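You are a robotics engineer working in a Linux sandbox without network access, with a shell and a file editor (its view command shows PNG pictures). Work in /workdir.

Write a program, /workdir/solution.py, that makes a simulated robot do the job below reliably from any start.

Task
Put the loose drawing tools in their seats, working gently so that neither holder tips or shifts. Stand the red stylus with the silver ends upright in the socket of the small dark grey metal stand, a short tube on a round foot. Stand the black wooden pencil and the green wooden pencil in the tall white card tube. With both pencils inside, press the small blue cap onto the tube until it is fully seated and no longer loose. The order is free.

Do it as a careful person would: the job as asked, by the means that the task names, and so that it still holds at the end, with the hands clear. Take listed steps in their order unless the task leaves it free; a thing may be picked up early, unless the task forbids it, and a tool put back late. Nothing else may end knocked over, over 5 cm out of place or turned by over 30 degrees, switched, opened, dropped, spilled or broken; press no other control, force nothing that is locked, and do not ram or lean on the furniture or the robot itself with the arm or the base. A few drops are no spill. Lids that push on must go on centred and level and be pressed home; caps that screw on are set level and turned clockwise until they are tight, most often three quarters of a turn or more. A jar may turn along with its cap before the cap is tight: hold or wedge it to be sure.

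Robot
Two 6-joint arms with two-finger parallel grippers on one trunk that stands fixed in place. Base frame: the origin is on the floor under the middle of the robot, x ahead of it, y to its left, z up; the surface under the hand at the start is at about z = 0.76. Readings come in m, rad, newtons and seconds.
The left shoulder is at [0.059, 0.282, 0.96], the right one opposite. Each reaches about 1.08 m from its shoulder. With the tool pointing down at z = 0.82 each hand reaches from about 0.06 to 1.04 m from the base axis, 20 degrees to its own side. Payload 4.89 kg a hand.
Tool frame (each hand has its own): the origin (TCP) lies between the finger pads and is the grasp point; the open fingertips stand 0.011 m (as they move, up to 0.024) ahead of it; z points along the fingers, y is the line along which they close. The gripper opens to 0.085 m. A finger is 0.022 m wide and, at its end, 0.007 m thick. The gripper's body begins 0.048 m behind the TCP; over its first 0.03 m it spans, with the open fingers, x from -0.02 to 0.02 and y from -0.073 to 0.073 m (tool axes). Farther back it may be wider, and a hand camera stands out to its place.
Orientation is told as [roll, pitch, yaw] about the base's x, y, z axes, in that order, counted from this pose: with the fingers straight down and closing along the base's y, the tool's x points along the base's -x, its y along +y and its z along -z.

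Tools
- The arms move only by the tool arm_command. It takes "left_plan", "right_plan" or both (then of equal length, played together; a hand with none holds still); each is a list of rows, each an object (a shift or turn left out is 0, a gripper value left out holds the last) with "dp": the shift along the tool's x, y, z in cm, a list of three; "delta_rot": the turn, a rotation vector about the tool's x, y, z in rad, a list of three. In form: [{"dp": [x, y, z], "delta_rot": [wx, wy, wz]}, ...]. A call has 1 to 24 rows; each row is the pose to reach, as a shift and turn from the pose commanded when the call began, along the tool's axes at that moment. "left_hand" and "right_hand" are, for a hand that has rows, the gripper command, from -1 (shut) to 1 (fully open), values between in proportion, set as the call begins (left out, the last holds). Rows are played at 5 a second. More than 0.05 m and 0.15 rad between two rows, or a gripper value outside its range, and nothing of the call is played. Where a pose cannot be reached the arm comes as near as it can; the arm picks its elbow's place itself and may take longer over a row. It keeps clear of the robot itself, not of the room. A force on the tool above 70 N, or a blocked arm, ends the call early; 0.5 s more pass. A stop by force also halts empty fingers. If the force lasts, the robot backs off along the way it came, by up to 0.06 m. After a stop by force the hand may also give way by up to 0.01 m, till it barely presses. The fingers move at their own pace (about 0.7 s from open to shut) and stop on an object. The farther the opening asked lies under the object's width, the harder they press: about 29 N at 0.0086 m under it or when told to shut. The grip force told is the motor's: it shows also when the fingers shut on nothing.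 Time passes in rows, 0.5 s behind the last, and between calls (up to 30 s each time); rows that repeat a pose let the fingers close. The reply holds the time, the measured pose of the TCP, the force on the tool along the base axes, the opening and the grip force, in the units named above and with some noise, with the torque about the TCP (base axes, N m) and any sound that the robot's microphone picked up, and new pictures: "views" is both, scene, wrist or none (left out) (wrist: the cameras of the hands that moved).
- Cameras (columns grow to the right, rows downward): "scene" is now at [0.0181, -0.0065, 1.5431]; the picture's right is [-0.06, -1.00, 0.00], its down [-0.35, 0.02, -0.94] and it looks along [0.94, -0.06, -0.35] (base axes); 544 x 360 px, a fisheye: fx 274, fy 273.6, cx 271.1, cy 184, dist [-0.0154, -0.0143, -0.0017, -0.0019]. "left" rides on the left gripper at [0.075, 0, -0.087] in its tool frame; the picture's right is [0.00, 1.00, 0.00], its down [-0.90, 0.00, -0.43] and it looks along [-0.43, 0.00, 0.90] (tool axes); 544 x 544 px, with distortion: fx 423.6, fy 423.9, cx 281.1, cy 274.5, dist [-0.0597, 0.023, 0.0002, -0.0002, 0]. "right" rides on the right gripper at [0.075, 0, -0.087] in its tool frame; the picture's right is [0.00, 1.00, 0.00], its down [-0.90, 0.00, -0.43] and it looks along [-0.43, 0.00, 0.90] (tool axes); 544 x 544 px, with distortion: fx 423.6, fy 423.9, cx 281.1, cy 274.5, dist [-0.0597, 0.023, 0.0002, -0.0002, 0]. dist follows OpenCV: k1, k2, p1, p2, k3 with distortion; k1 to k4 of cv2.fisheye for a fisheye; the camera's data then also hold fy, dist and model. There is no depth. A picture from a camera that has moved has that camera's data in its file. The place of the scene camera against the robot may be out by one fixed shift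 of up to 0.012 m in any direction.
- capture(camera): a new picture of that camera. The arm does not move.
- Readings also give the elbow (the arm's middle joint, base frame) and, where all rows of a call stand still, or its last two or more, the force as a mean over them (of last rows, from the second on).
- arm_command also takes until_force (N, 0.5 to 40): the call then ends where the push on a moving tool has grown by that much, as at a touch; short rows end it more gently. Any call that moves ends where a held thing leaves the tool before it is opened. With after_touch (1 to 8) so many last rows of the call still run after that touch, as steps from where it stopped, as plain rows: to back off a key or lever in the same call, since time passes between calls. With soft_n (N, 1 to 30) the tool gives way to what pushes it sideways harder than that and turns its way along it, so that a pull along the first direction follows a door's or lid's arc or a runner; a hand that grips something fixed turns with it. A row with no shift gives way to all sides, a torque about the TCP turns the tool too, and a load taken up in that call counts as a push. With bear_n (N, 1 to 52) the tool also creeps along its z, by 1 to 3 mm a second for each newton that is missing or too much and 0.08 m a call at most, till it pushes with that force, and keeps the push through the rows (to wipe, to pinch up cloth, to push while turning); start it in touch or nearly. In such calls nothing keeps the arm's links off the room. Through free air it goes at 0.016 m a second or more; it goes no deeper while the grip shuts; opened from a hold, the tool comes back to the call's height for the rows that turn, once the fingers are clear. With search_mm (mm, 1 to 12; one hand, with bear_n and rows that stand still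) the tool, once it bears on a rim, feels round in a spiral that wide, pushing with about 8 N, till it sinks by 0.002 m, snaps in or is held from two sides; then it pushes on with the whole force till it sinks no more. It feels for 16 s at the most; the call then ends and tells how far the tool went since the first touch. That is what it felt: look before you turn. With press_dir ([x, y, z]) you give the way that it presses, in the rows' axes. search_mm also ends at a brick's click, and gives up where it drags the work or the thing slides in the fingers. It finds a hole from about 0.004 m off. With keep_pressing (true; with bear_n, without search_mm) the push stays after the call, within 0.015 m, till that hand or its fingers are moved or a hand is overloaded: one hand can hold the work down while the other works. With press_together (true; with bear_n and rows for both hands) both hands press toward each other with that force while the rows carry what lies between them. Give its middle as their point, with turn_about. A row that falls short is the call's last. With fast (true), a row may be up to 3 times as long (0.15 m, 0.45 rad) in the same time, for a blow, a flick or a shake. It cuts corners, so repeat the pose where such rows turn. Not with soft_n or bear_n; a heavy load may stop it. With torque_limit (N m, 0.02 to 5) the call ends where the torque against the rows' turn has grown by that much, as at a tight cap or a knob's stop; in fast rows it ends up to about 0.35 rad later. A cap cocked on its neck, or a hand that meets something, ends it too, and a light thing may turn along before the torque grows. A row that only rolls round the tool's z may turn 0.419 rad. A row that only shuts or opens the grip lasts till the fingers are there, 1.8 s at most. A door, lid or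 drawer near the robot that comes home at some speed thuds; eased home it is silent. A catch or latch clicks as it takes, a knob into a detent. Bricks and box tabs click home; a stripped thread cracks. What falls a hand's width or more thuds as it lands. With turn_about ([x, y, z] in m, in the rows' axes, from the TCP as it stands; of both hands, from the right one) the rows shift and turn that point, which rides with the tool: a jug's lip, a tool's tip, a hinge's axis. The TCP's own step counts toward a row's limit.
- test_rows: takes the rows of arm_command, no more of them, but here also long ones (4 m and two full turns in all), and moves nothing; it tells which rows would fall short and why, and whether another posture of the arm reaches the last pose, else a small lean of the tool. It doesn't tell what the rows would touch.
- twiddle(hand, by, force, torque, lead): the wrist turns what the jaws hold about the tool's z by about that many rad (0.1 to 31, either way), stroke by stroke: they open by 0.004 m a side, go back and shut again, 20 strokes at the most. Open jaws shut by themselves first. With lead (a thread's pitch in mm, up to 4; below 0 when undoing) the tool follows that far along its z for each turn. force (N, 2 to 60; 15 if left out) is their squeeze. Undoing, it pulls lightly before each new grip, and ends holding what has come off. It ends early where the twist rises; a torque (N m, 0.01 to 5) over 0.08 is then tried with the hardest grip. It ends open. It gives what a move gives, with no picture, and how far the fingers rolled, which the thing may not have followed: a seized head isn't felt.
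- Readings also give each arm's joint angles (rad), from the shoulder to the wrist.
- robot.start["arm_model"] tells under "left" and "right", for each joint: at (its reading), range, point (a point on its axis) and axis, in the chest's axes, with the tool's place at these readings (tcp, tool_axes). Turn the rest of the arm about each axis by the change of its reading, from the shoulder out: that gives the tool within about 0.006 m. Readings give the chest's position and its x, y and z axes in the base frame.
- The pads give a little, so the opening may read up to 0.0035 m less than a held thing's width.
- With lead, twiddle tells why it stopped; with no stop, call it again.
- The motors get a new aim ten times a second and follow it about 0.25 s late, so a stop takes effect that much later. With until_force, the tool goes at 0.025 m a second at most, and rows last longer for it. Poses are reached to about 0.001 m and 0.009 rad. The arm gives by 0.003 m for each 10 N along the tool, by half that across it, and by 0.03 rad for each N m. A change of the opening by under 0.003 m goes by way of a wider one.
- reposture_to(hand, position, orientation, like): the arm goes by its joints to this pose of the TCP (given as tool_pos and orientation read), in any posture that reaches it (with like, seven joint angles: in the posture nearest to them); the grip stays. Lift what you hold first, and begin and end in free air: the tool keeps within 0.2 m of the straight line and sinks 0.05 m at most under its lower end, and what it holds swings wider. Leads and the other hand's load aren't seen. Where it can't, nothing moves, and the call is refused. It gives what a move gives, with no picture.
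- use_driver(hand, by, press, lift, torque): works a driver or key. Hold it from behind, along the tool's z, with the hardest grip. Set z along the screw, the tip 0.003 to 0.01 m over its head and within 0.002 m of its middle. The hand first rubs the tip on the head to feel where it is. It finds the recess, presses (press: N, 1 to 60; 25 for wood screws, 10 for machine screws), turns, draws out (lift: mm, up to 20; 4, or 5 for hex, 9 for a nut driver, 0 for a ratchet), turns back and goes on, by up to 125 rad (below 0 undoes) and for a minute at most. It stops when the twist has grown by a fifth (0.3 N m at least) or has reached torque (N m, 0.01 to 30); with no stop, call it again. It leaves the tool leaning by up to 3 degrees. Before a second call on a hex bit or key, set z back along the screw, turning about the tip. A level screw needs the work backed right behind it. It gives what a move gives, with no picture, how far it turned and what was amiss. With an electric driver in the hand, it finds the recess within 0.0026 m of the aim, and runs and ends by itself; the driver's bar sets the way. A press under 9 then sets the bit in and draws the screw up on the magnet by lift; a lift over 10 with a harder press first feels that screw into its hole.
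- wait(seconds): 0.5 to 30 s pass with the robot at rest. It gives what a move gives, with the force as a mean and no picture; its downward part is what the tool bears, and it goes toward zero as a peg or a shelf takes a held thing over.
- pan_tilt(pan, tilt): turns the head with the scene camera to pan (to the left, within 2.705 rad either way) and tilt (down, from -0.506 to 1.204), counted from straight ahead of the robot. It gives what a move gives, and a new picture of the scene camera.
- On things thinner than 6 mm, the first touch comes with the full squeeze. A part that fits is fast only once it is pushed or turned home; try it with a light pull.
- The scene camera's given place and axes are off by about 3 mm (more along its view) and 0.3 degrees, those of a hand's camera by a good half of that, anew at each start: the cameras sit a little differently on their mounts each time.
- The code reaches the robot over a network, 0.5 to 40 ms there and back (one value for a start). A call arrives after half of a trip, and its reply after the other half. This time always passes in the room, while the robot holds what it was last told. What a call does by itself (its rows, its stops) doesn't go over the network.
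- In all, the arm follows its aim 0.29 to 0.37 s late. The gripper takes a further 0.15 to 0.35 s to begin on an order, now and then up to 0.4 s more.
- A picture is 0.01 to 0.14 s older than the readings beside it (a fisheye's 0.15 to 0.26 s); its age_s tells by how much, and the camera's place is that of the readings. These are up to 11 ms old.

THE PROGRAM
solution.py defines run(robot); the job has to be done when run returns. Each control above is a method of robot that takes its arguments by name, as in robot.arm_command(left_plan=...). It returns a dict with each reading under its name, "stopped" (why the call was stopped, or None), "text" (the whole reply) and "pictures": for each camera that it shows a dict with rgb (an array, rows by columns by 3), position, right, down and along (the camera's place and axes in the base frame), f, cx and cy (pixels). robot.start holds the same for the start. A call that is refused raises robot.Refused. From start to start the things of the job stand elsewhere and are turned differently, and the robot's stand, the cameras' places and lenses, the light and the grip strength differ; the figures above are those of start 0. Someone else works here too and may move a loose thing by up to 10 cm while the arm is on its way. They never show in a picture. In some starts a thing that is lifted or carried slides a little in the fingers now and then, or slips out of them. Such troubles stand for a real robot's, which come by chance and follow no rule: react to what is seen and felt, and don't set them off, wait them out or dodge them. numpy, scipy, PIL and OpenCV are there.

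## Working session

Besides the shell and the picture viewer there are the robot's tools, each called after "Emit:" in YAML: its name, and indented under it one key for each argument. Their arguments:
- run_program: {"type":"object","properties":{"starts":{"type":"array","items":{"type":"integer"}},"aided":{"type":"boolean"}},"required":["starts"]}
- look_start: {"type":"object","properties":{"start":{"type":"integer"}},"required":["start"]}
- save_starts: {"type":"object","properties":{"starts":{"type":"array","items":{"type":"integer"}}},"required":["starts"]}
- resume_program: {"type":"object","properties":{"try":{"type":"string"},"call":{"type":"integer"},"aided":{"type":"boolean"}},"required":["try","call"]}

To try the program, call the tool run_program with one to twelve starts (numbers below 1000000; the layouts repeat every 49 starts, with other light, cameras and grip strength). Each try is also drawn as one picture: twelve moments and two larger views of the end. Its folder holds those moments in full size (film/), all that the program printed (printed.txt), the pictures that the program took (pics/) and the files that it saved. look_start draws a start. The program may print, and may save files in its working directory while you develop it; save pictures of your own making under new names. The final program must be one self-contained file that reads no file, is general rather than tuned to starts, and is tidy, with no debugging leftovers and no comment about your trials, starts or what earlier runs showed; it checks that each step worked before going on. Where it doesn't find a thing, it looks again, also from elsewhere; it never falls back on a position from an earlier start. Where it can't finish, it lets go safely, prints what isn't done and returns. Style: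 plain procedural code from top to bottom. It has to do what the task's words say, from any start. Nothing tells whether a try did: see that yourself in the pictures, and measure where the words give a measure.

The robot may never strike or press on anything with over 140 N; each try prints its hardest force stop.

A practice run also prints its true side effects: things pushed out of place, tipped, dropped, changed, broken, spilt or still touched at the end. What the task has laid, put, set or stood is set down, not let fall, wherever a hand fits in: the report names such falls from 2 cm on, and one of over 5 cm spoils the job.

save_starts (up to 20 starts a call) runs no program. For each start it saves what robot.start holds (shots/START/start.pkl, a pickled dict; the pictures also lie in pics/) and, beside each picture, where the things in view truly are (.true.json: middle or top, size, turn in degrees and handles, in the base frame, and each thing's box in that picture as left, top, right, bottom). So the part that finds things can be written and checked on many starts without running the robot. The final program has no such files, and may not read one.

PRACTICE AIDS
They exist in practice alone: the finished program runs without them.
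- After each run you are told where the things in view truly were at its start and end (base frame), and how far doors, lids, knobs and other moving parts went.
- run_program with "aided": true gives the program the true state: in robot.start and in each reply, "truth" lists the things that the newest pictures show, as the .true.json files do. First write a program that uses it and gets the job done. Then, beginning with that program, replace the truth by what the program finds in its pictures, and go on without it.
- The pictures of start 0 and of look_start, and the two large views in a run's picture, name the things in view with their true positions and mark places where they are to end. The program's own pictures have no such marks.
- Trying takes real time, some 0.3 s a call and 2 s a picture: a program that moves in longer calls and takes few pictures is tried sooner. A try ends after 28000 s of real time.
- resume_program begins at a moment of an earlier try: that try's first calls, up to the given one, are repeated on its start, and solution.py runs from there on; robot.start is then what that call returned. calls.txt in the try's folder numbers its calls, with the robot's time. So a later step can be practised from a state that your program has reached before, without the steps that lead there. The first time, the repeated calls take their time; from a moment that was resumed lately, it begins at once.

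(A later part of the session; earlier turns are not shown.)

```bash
    gap = min(clearance(cell, hand, q, opening, load, meets).min(), clearance(cell, hand, q[0], opening, load)[0] - 0.008)
    return np.inf if gap < 0.003 else 3 * strain(q) + 100 * max(0.02 - gap, 0)


def rod_grasp(rod, from_tip, tilt, spin, yaw=0.0):
    spot = (rod.point - from_tip * rod.axis) * [1, 1, 0] + (TABLE + 0.0009) * UP
    return fingertips_at(spot, tool_axes(bearing(rod.axis) + yaw, np.radians(tilt), spin), 2 * rod.kind.radius)


def seating_grasps(thing):
    """Grasps (cost, pose) from which a thing can go into its holder. A pencil is taken by the eraser,
    so that it can be lowered deep into the tube; the cap by the flange, with its plug free."""
    if thing.kind is CAP:
        return [(tilt / 20, fingertips_at(thing.point - tilt * 0.00015 * heading(azimuth) - (0.0036 + tilt * 0.00005) * UP,
                                          tool_axes(azimuth, np.radians(tilt), spin), 2 * CAP.radius))
                for azimuth in circle(18) for tilt, spin in ((0, 0), (20, 0), (20, np.pi))]
    from_tip, tilt = (0.066, 45) if thing.kind is STYLUS else (0.173, 0)
    return [(10 * abs(yaw), rod_grasp(thing, from_tip, tilt, np.pi, yaw)) for yaw in (0, 0.13, -0.13)]


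def carrying_grasps(rod):
    """Grasps (cost, pose) round a rod's middle, only good for moving it on the table."""
    middles = (0.066,) if rod.kind is STYLUS else (0.086, 0.05, 0.12)
    return [(abs(tilt) / 30 + 20 * abs(from_tip - middles[0]), rod_grasp(rod, from_tip, tilt, spin))
            for from_tip in middles for tilt in (0, 20, -20, 40, -40) for spin in (0, np.pi)]


def grips(cell, name, thing, grasps, hands=tuple(SIDE)):
    """Those of these grasps that a hand can make, the best first."""
    found = []
    for hand, (cost, pose) in product(hands, grasps):
        cost += effort(cell, hand, [shifted(pose, HOVER * UP), pose], thing.kind.opening, None, [name])
        if cost < np.inf:
            found.append(SimpleNamespace(hand=hand, pose=pose, load=in_tool(pose, thing), cost=cost))
    return sorted(found, key=lambda grip: grip.cost)


def between_pads(load):
    """A load as the closing pads leave it: in the plane between them."""
    return make_thing(load.kind, load.point * [1, 0, 1], unit(load.axis * [1, 0, 1]))


def cap_pose(load, axes, rim, low, aside, height, tilt):
    """The tool pose with the cap dipped toward a direction and the middle of its underside so far
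    that way from the middle of the tube's rim and so high over it."""
    axes = turn(np.radians(tilt) * np.cross(UP, low)) @ turn_between(axes @ load.axis, UP) @ axes
    return rim + aside * low + height * UP - axes @ points_along(load, 2)[1], axes


def seat_poses(load, holder, axes):
    """The tool's poses, near these axes, over a holder and down in it."""
    if load.kind is CAP:
        axes = turn_between(axes @ load.axis, UP) @ axes
        low = unit(axes[:, 0] * [1, 1, 0]) * (-1 if axes[2, 0] > 0.17 else 1)
        return [cap_pose(load, axes, holder.point, low, *step) for step in ((-0.025, 0.05, 0), (0, 0.002, 15), (0, 0, 0))]
    over = placing(load, axes, holder.point + (0.018 if load.kind is STYLUS else 0.03) * UP, -UP)
    pads = np.array([(x, 0, z) for x in (PAD_HALF_WIDTH, -PAD_HALF_WIDTH) for z in (finger_reach(0), -0.012)])
    pad_room = (over[0] + pads @ over[1].T)[:, 2].min() - holder.point[2] - 0.002
    tip_room = carried(over, load).point[2] - holder.point[2] + holder.kind.depth + 0.003
    return [over, shifted(over, -min(pad_room, tip_room) * UP)]


def plan_seat(cell, name, hand, load):
    """The best way to bring a load to its holder: (cost, poses). A rod is best turned so that the
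    other hand can see it from the side."""
    holder, upright = cell.things[load.kind.holder], UP if load.kind is CAP else -UP
    level = turn_between(TOOL_DOWN @ load.axis, upright) @ TOOL_DOWN
    sight = unit((holder.point - arm_base(OTHER[hand])) * [1, 1, 0])
    best = np.inf, None
    for azimuth in circle(24):
        poses = seat_poses(load, holder, turn(azimuth * UP) @ level)
        cost = effort(cell, hand, poses, 2 * load.kind.radius + 0.01, load, [name, load.kind.holder])
        if cost < np.inf:
            cost += 0.3 * np.linalg.norm(solve_arm(hand, poses[0])[3:] - [1.8, 1.57, 0])
            cost += 0 if load.kind is CAP else 1.5 * (1 - abs(poses[0][1][:, 1] @ sight))
            best = min(best, (cost, poses), key=lambda option: option[0])
    return best


def seat_costs(cell, name):
    """For each hand, and each of the ways that seating grasps hold a thing, the cost of seating it."""
    thing, costs = cell.things[name], {}
    for hand, (_, pose) in product(SIDE, seating_grasps(thing)[:3 if thing.kind is CAP else 1]):
        load = in_tool(pose, thing)
        costs[hand, grip_style(load)] = plan_seat(cell, name, hand, load)[0]
    return costs


def grip_style(load):
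    return round(np.degrees(np.arctan2(load.axis[0], abs(load.axis[2]))) / 15)


def direct_grip(cell, name, thing, costs):
    """The best grip by which one hand can both take a thing from this pose and seat it, or None."""
    hands = {hand for (hand, _), cost in costs.items() if cost < np.inf}
    options = grips(cell, name, thing, seating_grasps(thing), sorted(hands))
    for grip in options:
        grip.cost += costs[grip.hand, grip_style(grip.load)]
    return min((grip for grip in options if grip.cost < np.inf), key=lambda grip: grip.cost, default=None)


def free_places(cell, name):
    """Poses in which a thing could lie on the desk, the roomiest first."""
    kind, places = KINDS[name], []
    others = [thing for other, thing in cell.things.items() if other != name]
    area = (cell.desk_edge + 0.06, -0.45), (0.92, 0.5)
    for middle in level_grid(area, TABLE + kind.radius, 0.05).reshape(-1, 3):
        if kind is CAP:
            things = [make_thing(kind, middle * [1, 1, 0] + (TABLE + kind.length) * UP, UP)]
        else:
            things = [make_thing(kind, middle + kind.length / 2 * heading(a), heading(a)) for a in circle(8)]
        for thing in things:
            points = points_along(thing, 5)
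            room = np.min([distance_to_clutter(cell, points), points[:, 0] - cell.desk_edge]
                          + [distance_to(other, points) - 0.04 * (other.kind is TUBE) for other in others])
            if room > 0.035:
                places.append((np.linalg.norm(middle[:2] - [0.7, 0]) - 4 * min(room, 0.09), thing))
    return [thing for _, thing in sorted(places, key=lambda place: place[0])]


def laying_pose(cell, name, hand, grip, place):
    """The cost and the tool pose of laying a thing down at a place, held as this grip took it."""
    if place.kind is CAP:
        poses = [placing(grip.load, turn(angle * UP) @ grip.pose[1], place.point, UP) for angle in circle(8)]
    else:
        swing = bearing(place.axis) - bearing(grip.pose[1] @ grip.load.axis)
        poses = [placing(grip.load, turn(swing * UP) @ grip.pose[1], place.point, place.axis)]
    options = [(effort(cell, hand, [shifted(pose, HOVER * UP), pose], place.kind.opening, grip.load, [name]), pose)
               for pose in poses]
    return min(options, key=lambda option: option[0])


def plan_laying(cell, name, options, costs):
    """One of these grips and a tool pose that lays the thing where it can be taken for seating."""
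    found = []
    for place in free_places(cell, name):
        onward = direct_grip(cell, name, place, costs)
        for grip in options if onward else []:
            cost, pose = laying_pose(cell, name, grip.hand, grip, place)
            if cost < np.inf:
                found.append((cost + grip.cost + onward.cost + 0.02 * len(found), grip, pose))
                break
        if len(found) == 12:
            break
    return min(found, key=lambda option: option[0])[1:] if found else (None, None)
EOF
cat > p7_job.py <<'EOF'


# ---------------------------------------------------------------- handling

def holds(cell, hand, kind):
    return abs(opening_of(cell, hand) - 2 * kind.radius + 0.0005) < 0.003


def check_hold(cell, name, hand):
    if not holds(cell, hand, KINDS[name]):
        raise Trouble(f"the fingers stand {1000 * opening_of(cell, hand):.1f} mm apart: they don't hold the {name}")


def pick(cell, name, grip):
    """Look at a thing once more from just above, grasp it and lift it."""
    hand, kind, expected = grip.hand, KINDS[name], cell.things[name]
    travel(cell, hand, shifted(grip.pose, HOVER * UP), kind.opening)
    thing = find([take_view(cell, hand)], kind, around(middle_of(expected), 0.05), least=0.35)
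    if thing is None or np.abs(points_along(thing, 2) - points_along(expected, 2)).max() > 0.008:
        note(cell, name, None)
        raise Trouble(f"the {name} isn't where it was seen before")
    pose = placing(grip.load, grip.pose[1], thing.point, thing.axis)
    note(cell, name, None)
    stopped = glide(cell, hand, shifted(pose, 0.012 * UP), 0.012)
    stopped = stopped or glide(cell, hand, pose, 0.003, until_force=4)
    if stopped and pose_of(cell, hand)[0][2] > pose[0][2] + 0.002:
        raise Trouble(f"the fingers met something on their way down to the {name}")
    trim(cell, hand, pose, finger_reach(0) * UP, [0.001, 0.001, 0.0006])
    set_fingers(cell, hand, 0)
    check_hold(cell, name, hand)
    grip.pose = pose_of(cell, hand)
    grip.load = between_pads(in_tool(grip.pose, thing))
    cell.load[hand], cell.grip = grip.load, grip
    glide(cell, hand, shifted(cell.aim[hand], HOVER * UP), 0.012)
    check_hold(cell, name, hand)


def lay_down(cell, name, hand, pose):
    """Lower what a hand holds to the table, let go and rise."""
    travel(cell, hand, shifted(pose, HOVER * UP))
    check_hold(cell, name, hand)
    if not glide(cell, hand, shifted(pose, 0.012 * UP), 0.005, until_force=5):
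        glide(cell, hand, pose, 0.0015, until_force=4)
    cell.last_seen[name] = middle_of(carried(pose, cell.load[hand]))
    let_go(cell, hand, KINDS[name].opening, HOVER * UP)


def let_go(cell, hand, opening, away):
    cell.load[hand] = None
    set_fingers(cell, hand, opening)
    glide(cell, hand, shifted(cell.aim[hand], away), 0.012)


def fetch(cell, name):
    """Pick a thing up so that it can be seated; if no hand can do both from where it lies, first
    lay it where one can. Returns the hand."""
    for _ in range(2):
        thing = seek(cell, name)
        seek(cell, thing.kind.holder)
        for cell.clutter_height in (CLUTTER_HEIGHT, 0.015):
            costs = seat_costs(cell, name)
            grip = direct_grip(cell, name, thing, costs)
            if grip is not None:
                pick(cell, name, grip)
                return grip.hand
            grasps = seating_grasps(thing) if thing.kind is CAP else carrying_grasps(thing)
            grip, pose = plan_laying(cell, name, grips(cell, name, thing, grasps)[:6], costs)
            if grip is not None:
                break
        else:
            note(cell, name, None)
            raise Trouble(f"no hand can take the {name} from where it lies")
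        pick(cell, name, grip)
        lay_down(cell, name, grip.hand, pose)
    raise Trouble(f"the {name} still lies where no hand can seat it from")


def free_hands(cell, name):
    """After trouble: raise the hands, and lay down what one of them still holds."""
    for hand in SIDE:
        load = cell.load[hand]
        if load is not None and not holds(cell, hand, load.kind):
            cell.last_seen[name] = middle_of(carried(pose_of(cell, hand), load))
            cell.load[hand] = load = None
        if clearance(cell, hand, joints_of(cell, hand), opening_of(cell, hand), load)[0] < 0.008:
            if load is None and opening_of(cell, hand) < KINDS[name].opening - 0.003:
                set_fingers(cell, hand, KINDS[name].opening)
            glide(cell, hand, shifted(cell.aim[hand], 0.05 * UP), 0.012)
        if load is not None:
            ways = (laying_pose(cell, name, hand, cell.grip, place) for place in free_places(cell, name))
            pose = next((pose for cost, pose in ways if cost < 1), None)
            if pose is None:
                raise Trouble(f"there is no free place for the {name}")
            lay_down(cell, name, hand, pose)


def bring_over(cell, name, hand):
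    """Carry a load to its holder. Returns the tool's axes there."""
    cost, poses = plan_seat(cell, name, hand, cell.load[hand])
    if poses is None:
        raise Trouble(f"the {hand} hand can't bring the {name} to its holder as it holds it")
    travel(cell, hand, poses[0])
    check_hold(cell, name, hand)
    return poses


def measure_rod(cell, name, hand):
    """Measure a rod that hangs over its holder, and the holder, with both cameras."""
    load, pose = cell.load[hand], pose_of(cell, hand)
    target = carried(pose, load).point + 0.25 * load.kind.length * UP
    for view in looks(cell, target, 0.15 + 0.85 * load.kind.length, (55, 45, 65), [OTHER[hand]], pose[1][:, 1]):
        check_hold(cell, name, hand)
        own = take_view(cell, hand)
        rod = fit_held_rod(own, view, pose, load)
        if rod.score > 0.25 and see_holder(cell, load.kind.holder, view):
            cell.load[hand] = in_tool(pose, rod)
            return
    note(cell, load.kind.holder, None)
    raise Trouble(f"no view from the side shows both the {name} and its holder")


def aim_in_tube(cell, tries):
    """Where in the tube's mouth a pencil is to go: beside the line that one inside may lean along."""
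    if not cell.erasers:
        return np.zeros(3)
    return 0.008 * heading(bearing(cell.erasers[0]) + (1.85, -1.85, np.pi)[tries % 3])


def seat_rod(cell, name, hand):
    """Carry a rod to its holder, measure how it hangs, and lower it in."""
    kind, nominal = KINDS[name], cell.load[hand]
    bring_over(cell, name, hand)
    for tries in range(5):
        measure_rod(cell, name, hand)
        load, holder = cell.load[hand], cell.things[kind.holder]
        offset = aim_in_tube(cell, tries) if kind.holder == "tube" else np.zeros(3)
        over, down = (shifted(pose, offset) for pose in seat_poses(load, holder, pose_of(cell, hand)[1]))
        drop = carried(down, load).point[2] - holder.point[2] + holder.kind.depth
        if angle_between(load.axis, nominal.axis) > np.radians(20) or drop > (0.008 if kind is STYLUS else 0.046):
            raise Trouble(f"the {name} has slid too far in the fingers")
        way = postures(hand, [cell.aim[hand], over, down])
        if way is None or pose_gap(over, cell.aim[hand]) > 0.03:
            bring_over(cell, name, hand)
            continue
        if arm_gap(cell, hand, way, kind.opening, load).min() < 0.03:
            park(cell, OTHER[hand])
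        glide(cell, hand, over, 0.006)
        trim(cell, hand, over, load.point, [0.0008, 0.0008, 0.002])
        check_hold(cell, name, hand)
        start, cell.last_seen[name] = cell.aim[hand], holder.point
        glide(cell, hand, trimmed(cell, hand, over, down), 0.005, until_force=3.5)
        if pose_of(cell, hand)[0][2] < down[0][2] + 0.006 or not holds(cell, hand, kind):
            let_go(cell, hand, 0.026, -0.06 * down[1][:, 2] if kind is STYLUS else 0.06 * UP)
            return
        print(f"The {name} met something on its way in.")
        glide(cell, hand, start, 0.012)
    raise Trouble(f"the {name} doesn't go into the {kind.holder}")


def measure_cap(cell, hand):
    """Measure the held cap and the tube's rim in one view. Returns the middle of the rim."""
    view, pose = take_view(cell, hand), pose_of(cell, hand)
    cap, tube = fit_cap(view, CAP.edges, carried(pose, cell.load[hand])), see_holder(cell, "tube", view)
    if tube is None:
        note(cell, "tube", None)
        raise Trouble("the tube doesn't show under the cap")
    if cap.score < 0.2:
        raise Trouble("the cap doesn't show between the fingers as it should")
    cell.load[hand], ray = between_pads(in_tool(pose, cap)), unit(tube.point - view.place)
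    return polish([view], TUBE.edges[1:], tube, [3 * ray, *np.eye(3)[:2]], [], 0.0005).point


def seat_cap(cell, name, hand):
    """Carry the cap to the tube, put one edge of its plug into the mouth, level it, and let go."""
    poses = bring_over(cell, name, hand)
    for _ in range(4):
        rim, load = measure_cap(cell, hand), cell.load[hand]
        if np.linalg.norm(rim - points_along(carried(poses[2], load), 2)[1]) > 0.02:
            poses = bring_over(cell, name, hand)
            continue
        axes, low = poses[2][1], unit((poses[2][0] - poses[0][0]) * [1, 1, 0])
        high, dipped, *steps = (cap_pose(load, axes, rim, low, *step) for step in (
            (-0.003, 0.015, 15), (-0.003, 0.0015, 15), (0.001, 0.0013, 15), (0.0012, 0, 10), (0.0012, -0.0014, 5),
            (0.0012, -0.0028, 0), (0, -0.0042, 0)))
        start = cell.aim[hand]
        glide(cell, hand, high, 0.01)
        trim(cell, hand, high, load.point, 0.0005)
        check_hold(cell, name, hand)
        cell.last_seen[name] = rim
        stopped = glide(cell, hand, trimmed(cell, hand, high, dipped), 0.003, until_force=4)
        if not stopped:
            trim(cell, hand, dipped, load.point, 0.0006)
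            way = [cell.aim[hand]] + [trimmed(cell, hand, dipped, step) for step in steps]
            stopped = play(cell, hand, paced(way, 0.0007), until_force=5)
        if not stopped or not holds(cell, hand, CAP):
            let_go(cell, hand, CAP.opening, 0.03 * UP)
            press_cap(cell, hand, rim)
            return
        print("The cap met the tube's rim.")
        glide(cell, hand, shifted(cell.aim[hand], 0.015 * UP), 0.004)
        glide(cell, hand, start, 0.01)
    raise Trouble("the cap doesn't go into the tube's mouth")


def press_cap(cell, hand, rim):
    """Press on the cap's flange with both fingertips, a little harder each time, until it snaps in."""
    opening = 0.022
    over = fingertips_at(rim + 0.01 * UP, tool_axes_level(cell.aim[hand][1]), opening)
    set_fingers(cell, hand, opening)
    glide(cell, hand, over, 0.008)
    trim(cell, hand, over, finger_reach(opening) * UP, 0.001)
    start = cell.aim[hand]
    for force in (14, 20):
        glide(cell, hand, shifted(start, -0.018 * UP), 0.0008, until_force=force)
        cell.snapped = "snap" in str(cell.reply.get("heard"))
        glide(cell, hand, start, 0.004)
        if cell.snapped:
            break
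    glide(cell, hand, shifted(start, 0.05 * UP))


def tool_axes_level(axes):
    """These tool axes with the line between the fingers made level."""
    return turn_between(axes[:, 1], unit(axes[:, 1] * [1, 1, 0])) @ axes


# ---------------------------------------------------------------- the job

def put_in_place(cell, name, seat, is_seated):
    """Fetch a thing and seat it, and begin again after any trouble, until a look shows it seated."""
    holder = KINDS[name].holder
    for attempt in range(ATTEMPTS + 1):
        try:
            free_hands(cell, name)
            if name not in cell.things and name in cell.last_seen:
                if np.linalg.norm((cell.last_seen[name] - seek(cell, holder).point)[:2]) < 0.03 and is_seated(cell, name):
                    cell.seated.add(name)
                    return
            if attempt < ATTEMPTS:
                seat(cell, name, fetch(cell, name))
        except (Trouble, cell.robot.Refused) as trouble:
            print(f"Trouble with the {name}: {trouble}.")


def run(robot):
    cell = SimpleNamespace(
        robot=robot, reply=robot.start, load=dict.fromkeys(SIDE), grip=None, things={}, last_seen={}, seated=set(),
        erasers=[], snapped=False, calibrated=False, mounts=dict.fromkeys(SIDE, np.zeros(9)),
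        wood=dict.fromkeys(SIDE, 0), room=np.zeros((1, 1)), clutter_height=TUBE.length, desk_edge=DESK[0][0])
    cell.aim = {hand: pose_of(cell, hand) for hand in SIDE}
    for name in PENCILS:
        put_in_place(cell, name, seat_rod, pencil_is_in)
    if cell.seated.issuperset(PENCILS):
        put_in_place(cell, "cap", seat_cap, cap_is_home)
    put_in_place(cell, "stylus", seat_rod, stylus_stands)
    for hand in SIDE:
        try:
            park(cell, hand)
        except (Trouble, robot.Refused) as trouble:
            print(f"Trouble with the {hand} arm: {trouble}.")
    left_over = [name for name in (*PENCILS, "cap", "stylus") if name not in cell.seated]
    print("Not seated: " + ", ".join(left_over) + "." if left_over else "All four things are seated.")
EOF
cat > build.sh <<'EOF'
#!/bin/bash
# build.sh [debug]
cd /workdir/dev
cat p1_head.py p1b_kinds.py p3_camera.py p4_find.py p2_motion.py p5_look.py p6_plan.py p7_job.py > ../solution.py
[ -n "$1" ] && cat p9_$1.py >> ../solution.py
python3 -m py_compile ../solution.py && wc -l ../solution.py
EOF
chmod +x build.sh; ./build.sh
cat >> lib.py <<'EOF'
ALL=('p1_head.py','p1b_kinds.py','p3_camera.py','p4_find.py','p2_motion.py','p5_look.py','p6_plan.py','p7_job.py')
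EOF
cat > t_dip.py <<'EOF'
from lib import *
g=load_code(*ALL); globals().update(g)
p,R=camera_pose(np.zeros(3),0.3,0,0.3,0,0.3); A=R@CAMERA_AXES; print((0-p-R@CAMERA_PLACE)@A)
EOF
python3 t_dip.py
```

```text
1311 ../solution.py
[ 1.75732745e-17 -8.86560620e-02  2.86600947e-01]
```

```bash
cd /workdir && ls . dev runs && cat dev/build.sh && cat dev/p1_head.py dev/p1b_kinds.py
```

```text
.:
__pycache__
cache
dev
last.sh
mont.py
pics
runs
shots
solution.py
start0
summ.py
viz

dev:
build.sh
cam.py
exp2.py
exp2run.py
exp3run.py
exp4run.py
exp5run.py
exp6run.py
grid.py
kin.py
lib.py
mot0.py
p1_head.py
p1b_kinds.py
p1b_tmp.py
p2_motion.py
p3_camera.py
p4_find.py
p5_look.py
p6_plan.py
p7_job.py
t_agree.py
t_bare.py
t_cache.py
t_cal.py
t_cal2.py
t_col.py
t_cover.py
t_dip.py
t_find.py
t_mosaic.py
testkin.py
z.py

runs:
003_start8
004_start8
005_start8
006_start8
007_start8
008_start8
009_start8
010_start0
010_start1
010_start10
010_start11
010_start12
010_start2
010_start3
010_start4
010_start5
010_start6
010_start7
010_start9
#!/bin/bash
# build.sh [debug]
cd /workdir/dev
cat p1_head.py p1b_kinds.py p3_camera.py p4_find.py p2_motion.py p5_look.py p6_plan.py p7_job.py > ../solution.py
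[ -n "$1" ] && cat p9_$1.py >> ../solution.py
python3 -m py_compile ../solution.py && wc -l ../solution.py
"""Put both pencils in the card tube, press its cap home and stand the stylus in its stand.

The hand cameras survey the desk and calibrate themselves on its grain. Each thing is looked at
again before it is grasped and is measured in the hand before it goes into its holder.

A pose is a pair (position, axes). A thing has a kind, a point (a rod's tip, or the middle of a
round thing's top) and an axis (toward the tip, or upward). All that is known is kept in `cell`.
"""
from itertools import combinations, product
from types import SimpleNamespace

import cv2
import numpy as np
from scipy.spatial.transform import Rotation

UP = np.array([0.0, 0.0, 1.0])
TABLE = 0.76
CEILING = 1.6
CLUTTER_HEIGHT = 0.07

# The part of the desk that is searched, and the part that is mostly bare wood.
DESK = ((0.44, -0.64), (1.12, 0.68))
OPEN_DESK = ((0.59, -0.55), (0.97, 0.55))

# The arms: link lengths, joint limits with a margin, and the hand camera's nominal pose.
SIDE = {"left": 1.0, "right": -1.0}
OTHER = {"left": "right", "right": "left"}
ARM_BASE = np.array([0.06, 0.42, 0.96])
UPPER_ARM, FOREARM, WRIST_OFFSET, WRIST_LINK, TOOL_LINK = 0.425, 0.3922, 0.134, 0.1, 0.242
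JOINT_LOW = np.array([-2.9, -1.55, 0.22, -1.05, 0.35, -3.02])
JOINT_HIGH = np.array([2.9, 1.85, 2.75, 4.65, 2.79, 3.02])
TOOL_DOWN = np.diag([-1.0, 1.0, -1.0])
CAMERA_PLACE = np.array([0.075, 0.0, -0.087])
CAMERA_LEAN = 0.4436
CAMERA_AXES = Rotation.from_euler("zy", [np.pi / 2, -CAMERA_LEAN]).as_matrix()
FULL_OPENING = 0.085
PAD_HALF_WIDTH = 0.011

# The left hand's survey (the right one's is its mirror image): the spot that the camera faces,
# its distance, and its azimuth, lean and spin in degrees.
SURVEY = [(0.76, 0.43, 0.52, 10, 10, 0), (0.98, 0.43, 0.52, 20, 28, -10), (0.96, 0.28, 0.52, -20, 25, 20),
          (0.74, 0.15, 0.5, 0, 15, 0), (0.8, 0.14, 0.5, 40, 40, 60), (0.6, 0.3, 0.52, 10, 0, -80),
          (0.68, 0.28, 0.44, 0, 8, -150)]

HOVER = 0.07
ATTEMPTS = 7


class Trouble(Exception):
    """A step did not go as it should; the text says what was seen or felt."""


# ---------------------------------------------------------------- geometry

def unit(v):
    return np.asarray(v, float) / np.linalg.norm(v)


def heading(angle):
    return np.array([np.cos(angle), np.sin(angle), 0.0])


def bearing(v):
    return np.arctan2(v[1], v[0])


def circle(count):
    """So many evenly spread angles."""
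    return np.arange(count) * 2 * np.pi / count


def turn(vector):
    return Rotation.from_rotvec(vector).as_matrix()


def angle_between(a, b):
    return np.arctan2(np.linalg.norm(np.cross(a, b)), a @ b)


def turn_between(a, b):
    """The smallest turn that takes direction a to direction b."""
    axis = np.cross(a, b)
    return turn(axis / max(np.linalg.norm(axis), 1e-12) * angle_between(a, b))


def straight(start, end, step, turn_step=0.12):
    """Poses along the straight line from one pose (left out) to another."""
    shift, twist = end[0] - start[0], Rotation.from_matrix(start[1].T @ end[1]).as_rotvec()
    count = int(np.ceil(max(np.linalg.norm(shift) / step, np.linalg.norm(twist) / turn_step, 1e-6)))
    return [(start[0] + shift * t, start[1] @ turn(twist * t)) for t in np.arange(1, count + 1) / count]


def shifted(pose, shift):
    return pose[0] + shift, pose[1]


def pose_gap(a, b):
    return np.linalg.norm(a[0] - b[0]) + 0.2 * Rotation.from_matrix(a[1].T @ b[1]).magnitude()


def make_thing(kind, point, axis, score=1.0):
    return SimpleNamespace(kind=kind, point=point, axis=axis, score=score)


def points_along(thing, count):
    return thing.point - np.linspace(0, thing.kind.length, count)[:, None] * thing.axis


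def middle_of(thing):
    return points_along(thing, 3)[1]


def in_tool(pose, thing):
    """A thing in the frame of a tool at this pose; held, it is that tool's load."""
    return make_thing(thing.kind, (thing.point - pose[0]) @ pose[1], thing.axis @ pose[1])


def carried(pose, load):
    """Where a load is with the tool at this pose."""
    return make_thing(load.kind, pose[0] + pose[1] @ load.point, pose[1] @ load.axis)


def placing(load, axes, point, axis):
    """The tool pose, turned as little as may be from these axes, that gives a load this point and axis."""
    axes = turn_between(axes @ load.axis, axis) @ axes
    return point - axes @ load.point, axes


# ---------------------------------------------------------------- the arms

def tool_axes(azimuth, tilt, spin=0.0):
    """Fingers tilted from straight down toward an azimuth; with no spin the camera trails."""
    return turn(azimuth * UP) @ turn([0, -tilt, 0]) @ TOOL_DOWN @ turn(spin * UP)


def camera_pose(target, distance, azimuth, lean, spin, dip=0.0):
    """The tool pose from which its camera sees a target along a line that leans from straight down.
    With dip, the target shows that far from the picture's middle, away from the fingers."""
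    facing = tool_axes(azimuth, lean, spin)
    axes = facing @ turn([0, CAMERA_LEAN - dip, 0])
    return np.asarray(target) - distance * facing[:, 2] - axes @ CAMERA_PLACE, axes


def finger_reach(opening):
    """How far the fingertips stand ahead of the TCP at this opening."""
    return np.sqrt(0.057 ** 2 - (opening / 2 - 0.006) ** 2) - 0.033


def fingertips_at(spot, axes, opening):
    """The tool pose that puts the lowest point of the fingertips' ends round a spot."""
    edge = -PAD_HALF_WIDTH * np.clip(axes[2, 0] / 0.05, -1, 1)
    return spot - axes @ [edge, 0, finger_reach(opening)], axes


def arm_base(hand):
    return ARM_BASE * [1, SIDE[hand], 1]


def arm_frames(hand, q):
    """Joint centres, the inward direction and the tool pose for rows of joint angles."""
    side = SIDE[hand]
    pan, lift, bend, pitch, swing, roll = np.atleast_2d(q).T[:, :, None]
    out = np.hstack([np.cos(pan), -side * np.sin(pan), 0 * pan])
    inward = side * np.cross(out, UP)
    elbow = arm_base(hand) + UPPER_ARM * (np.sin(lift) * out + np.cos(lift) * UP)
    wrist = elbow + FOREARM * (np.sin(lift + bend) * out + np.cos(lift + bend) * UP)
    slope = lift + bend - pitch
    link = np.cos(slope) * out - np.sin(slope) * UP
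    knuckle = wrist + WRIST_OFFSET * inward + WRIST_LINK * link
    z = np.cos(swing) * inward - np.sin(swing) * (np.sin(slope) * out + np.cos(slope) * UP)
    x = side * np.sin(roll) * np.cross(z, link) - np.cos(roll) * link
    return SimpleNamespace(elbow=elbow, wrist=wrist, knuckle=knuckle, inward=inward, link=link,
                           tcp=knuckle + TOOL_LINK * z, axes=np.stack([x, np.cross(z, x), z], -1))


def solve_arm(hand, pose):
    """Joint angles (elbow up) that give this tool pose, or None where there are none."""
    side, (place, axes) = SIDE[hand], pose
    x, z = axes[:, 0], axes[:, 2]
    knuckle = place - TOOL_LINK * z - arm_base(hand)
    radius = np.hypot(*knuckle[:2])
    if radius < 2 * WRIST_OFFSET:
        return None
    azimuth = bearing(knuckle) + side * np.arcsin(WRIST_OFFSET / radius)
    out, inward = heading(azimuth), heading(azimuth - side * np.pi / 2)
    slope = np.arctan2(-z @ out, -z[2])
    link = np.cos(slope) * out - np.sin(slope) * UP
    wrist = knuckle - WRIST_LINK * link
    cosine = ((wrist @ out) ** 2 + wrist[2] ** 2 - UPPER_ARM ** 2 - FOREARM ** 2) / (2 * UPPER_ARM * FOREARM)
    if abs(cosine) > 1:
        return None
    bend = np.arccos(cosine)
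    lift = np.arctan2(wrist @ out, wrist[2]) - np.arctan2(FOREARM * np.sin(bend), UPPER_ARM + FOREARM * cosine)
    q = np.array([-side * azimuth, lift, bend, (lift + bend - slope + 1.33) % (2 * np.pi) - 1.33,
                  np.arccos(np.clip(z @ inward, -1, 1)), np.arctan2(side * x @ np.cross(z, link), -x @ link)])
    return q if np.all((q > JOINT_LOW) & (q < JOINT_HIGH)) else None


def postures(hand, poses):
    """Joint angles along straight lines through these poses, or None if the arm can't follow."""
    if solve_arm(hand, poses[0]) is None:
        return None
    fine = poses[:1] + [pose for a, b in zip(poses, poses[1:]) for pose in straight(a, b, 0.04)]
    q = [solve_arm(hand, pose) for pose in fine]
    if any(posture is None for posture in q) or np.abs(np.diff(q, axis=0)).max(initial=0) > 0.6:
        return None
    return np.array(q)


def strain(q):
    """A cost that grows as postures come near a straight elbow or a joint's end."""
    q = np.atleast_2d(q)
    return np.maximum(0.4 - np.minimum(q - JOINT_LOW, JOINT_HIGH - q).min(0), 0).sum()


def pose_of(cell, hand):
    """The tool's measured pose."""
    axes = Rotation.from_euler("xyz", cell.reply[hand + "_orientation"]).as_matrix() @ TOOL_DOWN
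    return np.array(cell.reply[hand + "_tool_pos"]) + cell.mounts[hand][6:], axes


def joints_of(cell, hand):
    return np.delete(cell.reply[hand + "_joint angles"], 2)


def opening_of(cell, hand):
    return cell.reply[hand + "_grip_width"]


# ---------------------------------------------------------------- what the things look like

# Paints: weights on the log of red, green and blue, scaled so that a part differs from the wood by
# about 1, and the value under which differences don't count.
PAINTS = {"dark": ((0, -1.7, 0), -9), "light": ((0, 1.7, 0), -9), "grey": ((-2.2, 1.8, 0.4), -9),
          "green": ((-1.7, 2.3, -0.6), 0.25), "red": ((2, -2.7, 0.7), -9), "pink": ((4.5, -6.1, 1.6), -9),
          "cool": ((-0.5, 0, 0.5), -9), "blue": ((-2, 0, 2), 2.3)}


# Probes: a paint, a weight, points of an edge and the way out of the paint there. Their frame is
# (across the line of sight, toward the camera, back along the thing's axis); lengths come in mm.
def sides(paint, weight, radius, start, end, count):
    """The outline of a stretch of a cylinder."""
    return paint, weight, np.linspace((radius, 0, start), (radius, 0, end), count) / 1000, np.array([1, 0, 0])


def border(paint, weight, radius, depth, way):
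    """Where a paint ends along a rod, on the way backward (1) or toward the tip (-1)."""
    return paint, weight, (np.array([[0.15, 1, 0], [0.5, 0.85, 0]]) * radius + depth * UP) / 1000, way * UP


def arc(paint, weight, radius, depth, start, end, count):
    """A piece of a circle round the axis, between angles counted from the side nearest the camera."""
    outward = np.array([heading(np.radians(90 - angle)) for angle in np.linspace(start, end, count)])
    return paint, weight, (radius * outward + depth * UP) / 1000, outward


# Kinds: marks tell a thing from others and edges place it exactly. A rod's body is its painted stretch;
# a round thing's outline is (radius, depth under its top) of cylinders that cover it.
def pencil_kind(body_marks):
    return SimpleNamespace(
        shape="rod", length=0.172, radius=0.004, body=(0.015, 0.149), opening=0.028, holder="tube",
        marks=body_marks + [sides("grey", 0.1, 3.7, 152, 160, 2), sides("pink", 0.1, 3.5, 165, 169, 2),
                            border("light", 0.1, 3.7, 149, -1), border("pink", 0.1, 3.5, 162.5, -1),
                            border("cool", 0.1, 0, 172, 1)],
        edges=[sides("any", 0.7, 3.7, 18, 146, 33), border("light", 0.15, 3.7, 149, -1),
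               border("light", 0.15, 3.3, 15, 1)])


BLACK_PENCIL = pencil_kind([sides("grey", 0.35, 3.7, 20, 144, 12), sides("dark", 0.15, 3.7, 20, 144, 6),
                            sides("green", -0.45, 3.7, 20, 144, 6)])
GREEN_PENCIL = pencil_kind([sides("green", 0.5, 3.7, 20, 144, 12)])
STYLUS = SimpleNamespace(
    shape="rod", length=0.121, radius=0.0045, body=(0.014, 0.087), opening=0.028, holder="stand",
    marks=[sides("red", 0.45, 4.5, 18, 76, 8), sides("grey", 0.2, 4.5, 92, 118, 4), border("red", 0.15, 4.5, 14, -1),
           border("red", 0.15, 4.5, 87, 1), border("grey", 0.05, 0, 121, 1)],
    edges=[sides("red", 0.35, 4.5, 16, 84, 18), sides("any", 0.25, 4.5, 16, 118, 26),
           border("red", 0.2, 4.4, 14, -1), border("red", 0.2, 4.5, 87, 1)])
CAP = SimpleNamespace(
    shape="round", length=0.01, radius=0.01725, outline=[(0.018, 0)], opening=0.046, holder="tube",
    marks=[arc("blue", 1.0, 16.8, 2, 10, 170, 7)],
    edges=[arc("cool", 0.55, 17.25, 0.3, 92, 175, 12), arc("cool", 0.45, 16, 9.7, 5, 62, 9)],
    flange=[arc("cool", 0.55, 17.25, 0.3, 92, 175, 12), arc("cool", 0.45, 17.25, 1.7, 5, 85, 12)])
TUBE = SimpleNamespace(
    shape="round", length=0.2, radius=0.0185, outline=[(0.02, -0.004)], depth=0.196,
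    marks=[sides("grey", 0.7, 18.5, 10, 190, 7), arc("grey", 0.15, 18.5, 199, 10, 60, 2),
           arc("grey", 0.15, 18.5, 0, 120, 170, 2)],
    edges=[sides("grey", 0.3, 18.5, 10, 190, 10), arc("light", 0.35, 18.5, 0, 10, 170, 12),
           arc("dark", 0.35, 16.5, 0, 10, 170, 12)])
STAND = SimpleNamespace(
    shape="round", length=0.05, radius=0.024, outline=[(0.025, 0.038), (0.012, 0)], depth=0.042,
    marks=[arc("grey", 0.45, 24, 46, 20, 110, 4), sides("dark", 0.3, 10.5, 6, 24, 2),
           arc("dark", 0.25, 7, 0, 90, 160, 2)],
    edges=[arc("grey", 0.3, 24, 46, 10, 120, 8), sides("dark", 0.15, 10, 4, 20, 4),
           arc("dark", 0.55, 6.5, 0, 10, 170, 9)])
KINDS = {"tube": TUBE, "stand": STAND, "black pencil": BLACK_PENCIL, "green pencil": GREEN_PENCIL, "cap": CAP,
         "stylus": STYLUS}
PENCILS = ("black pencil", "green pencil")
```

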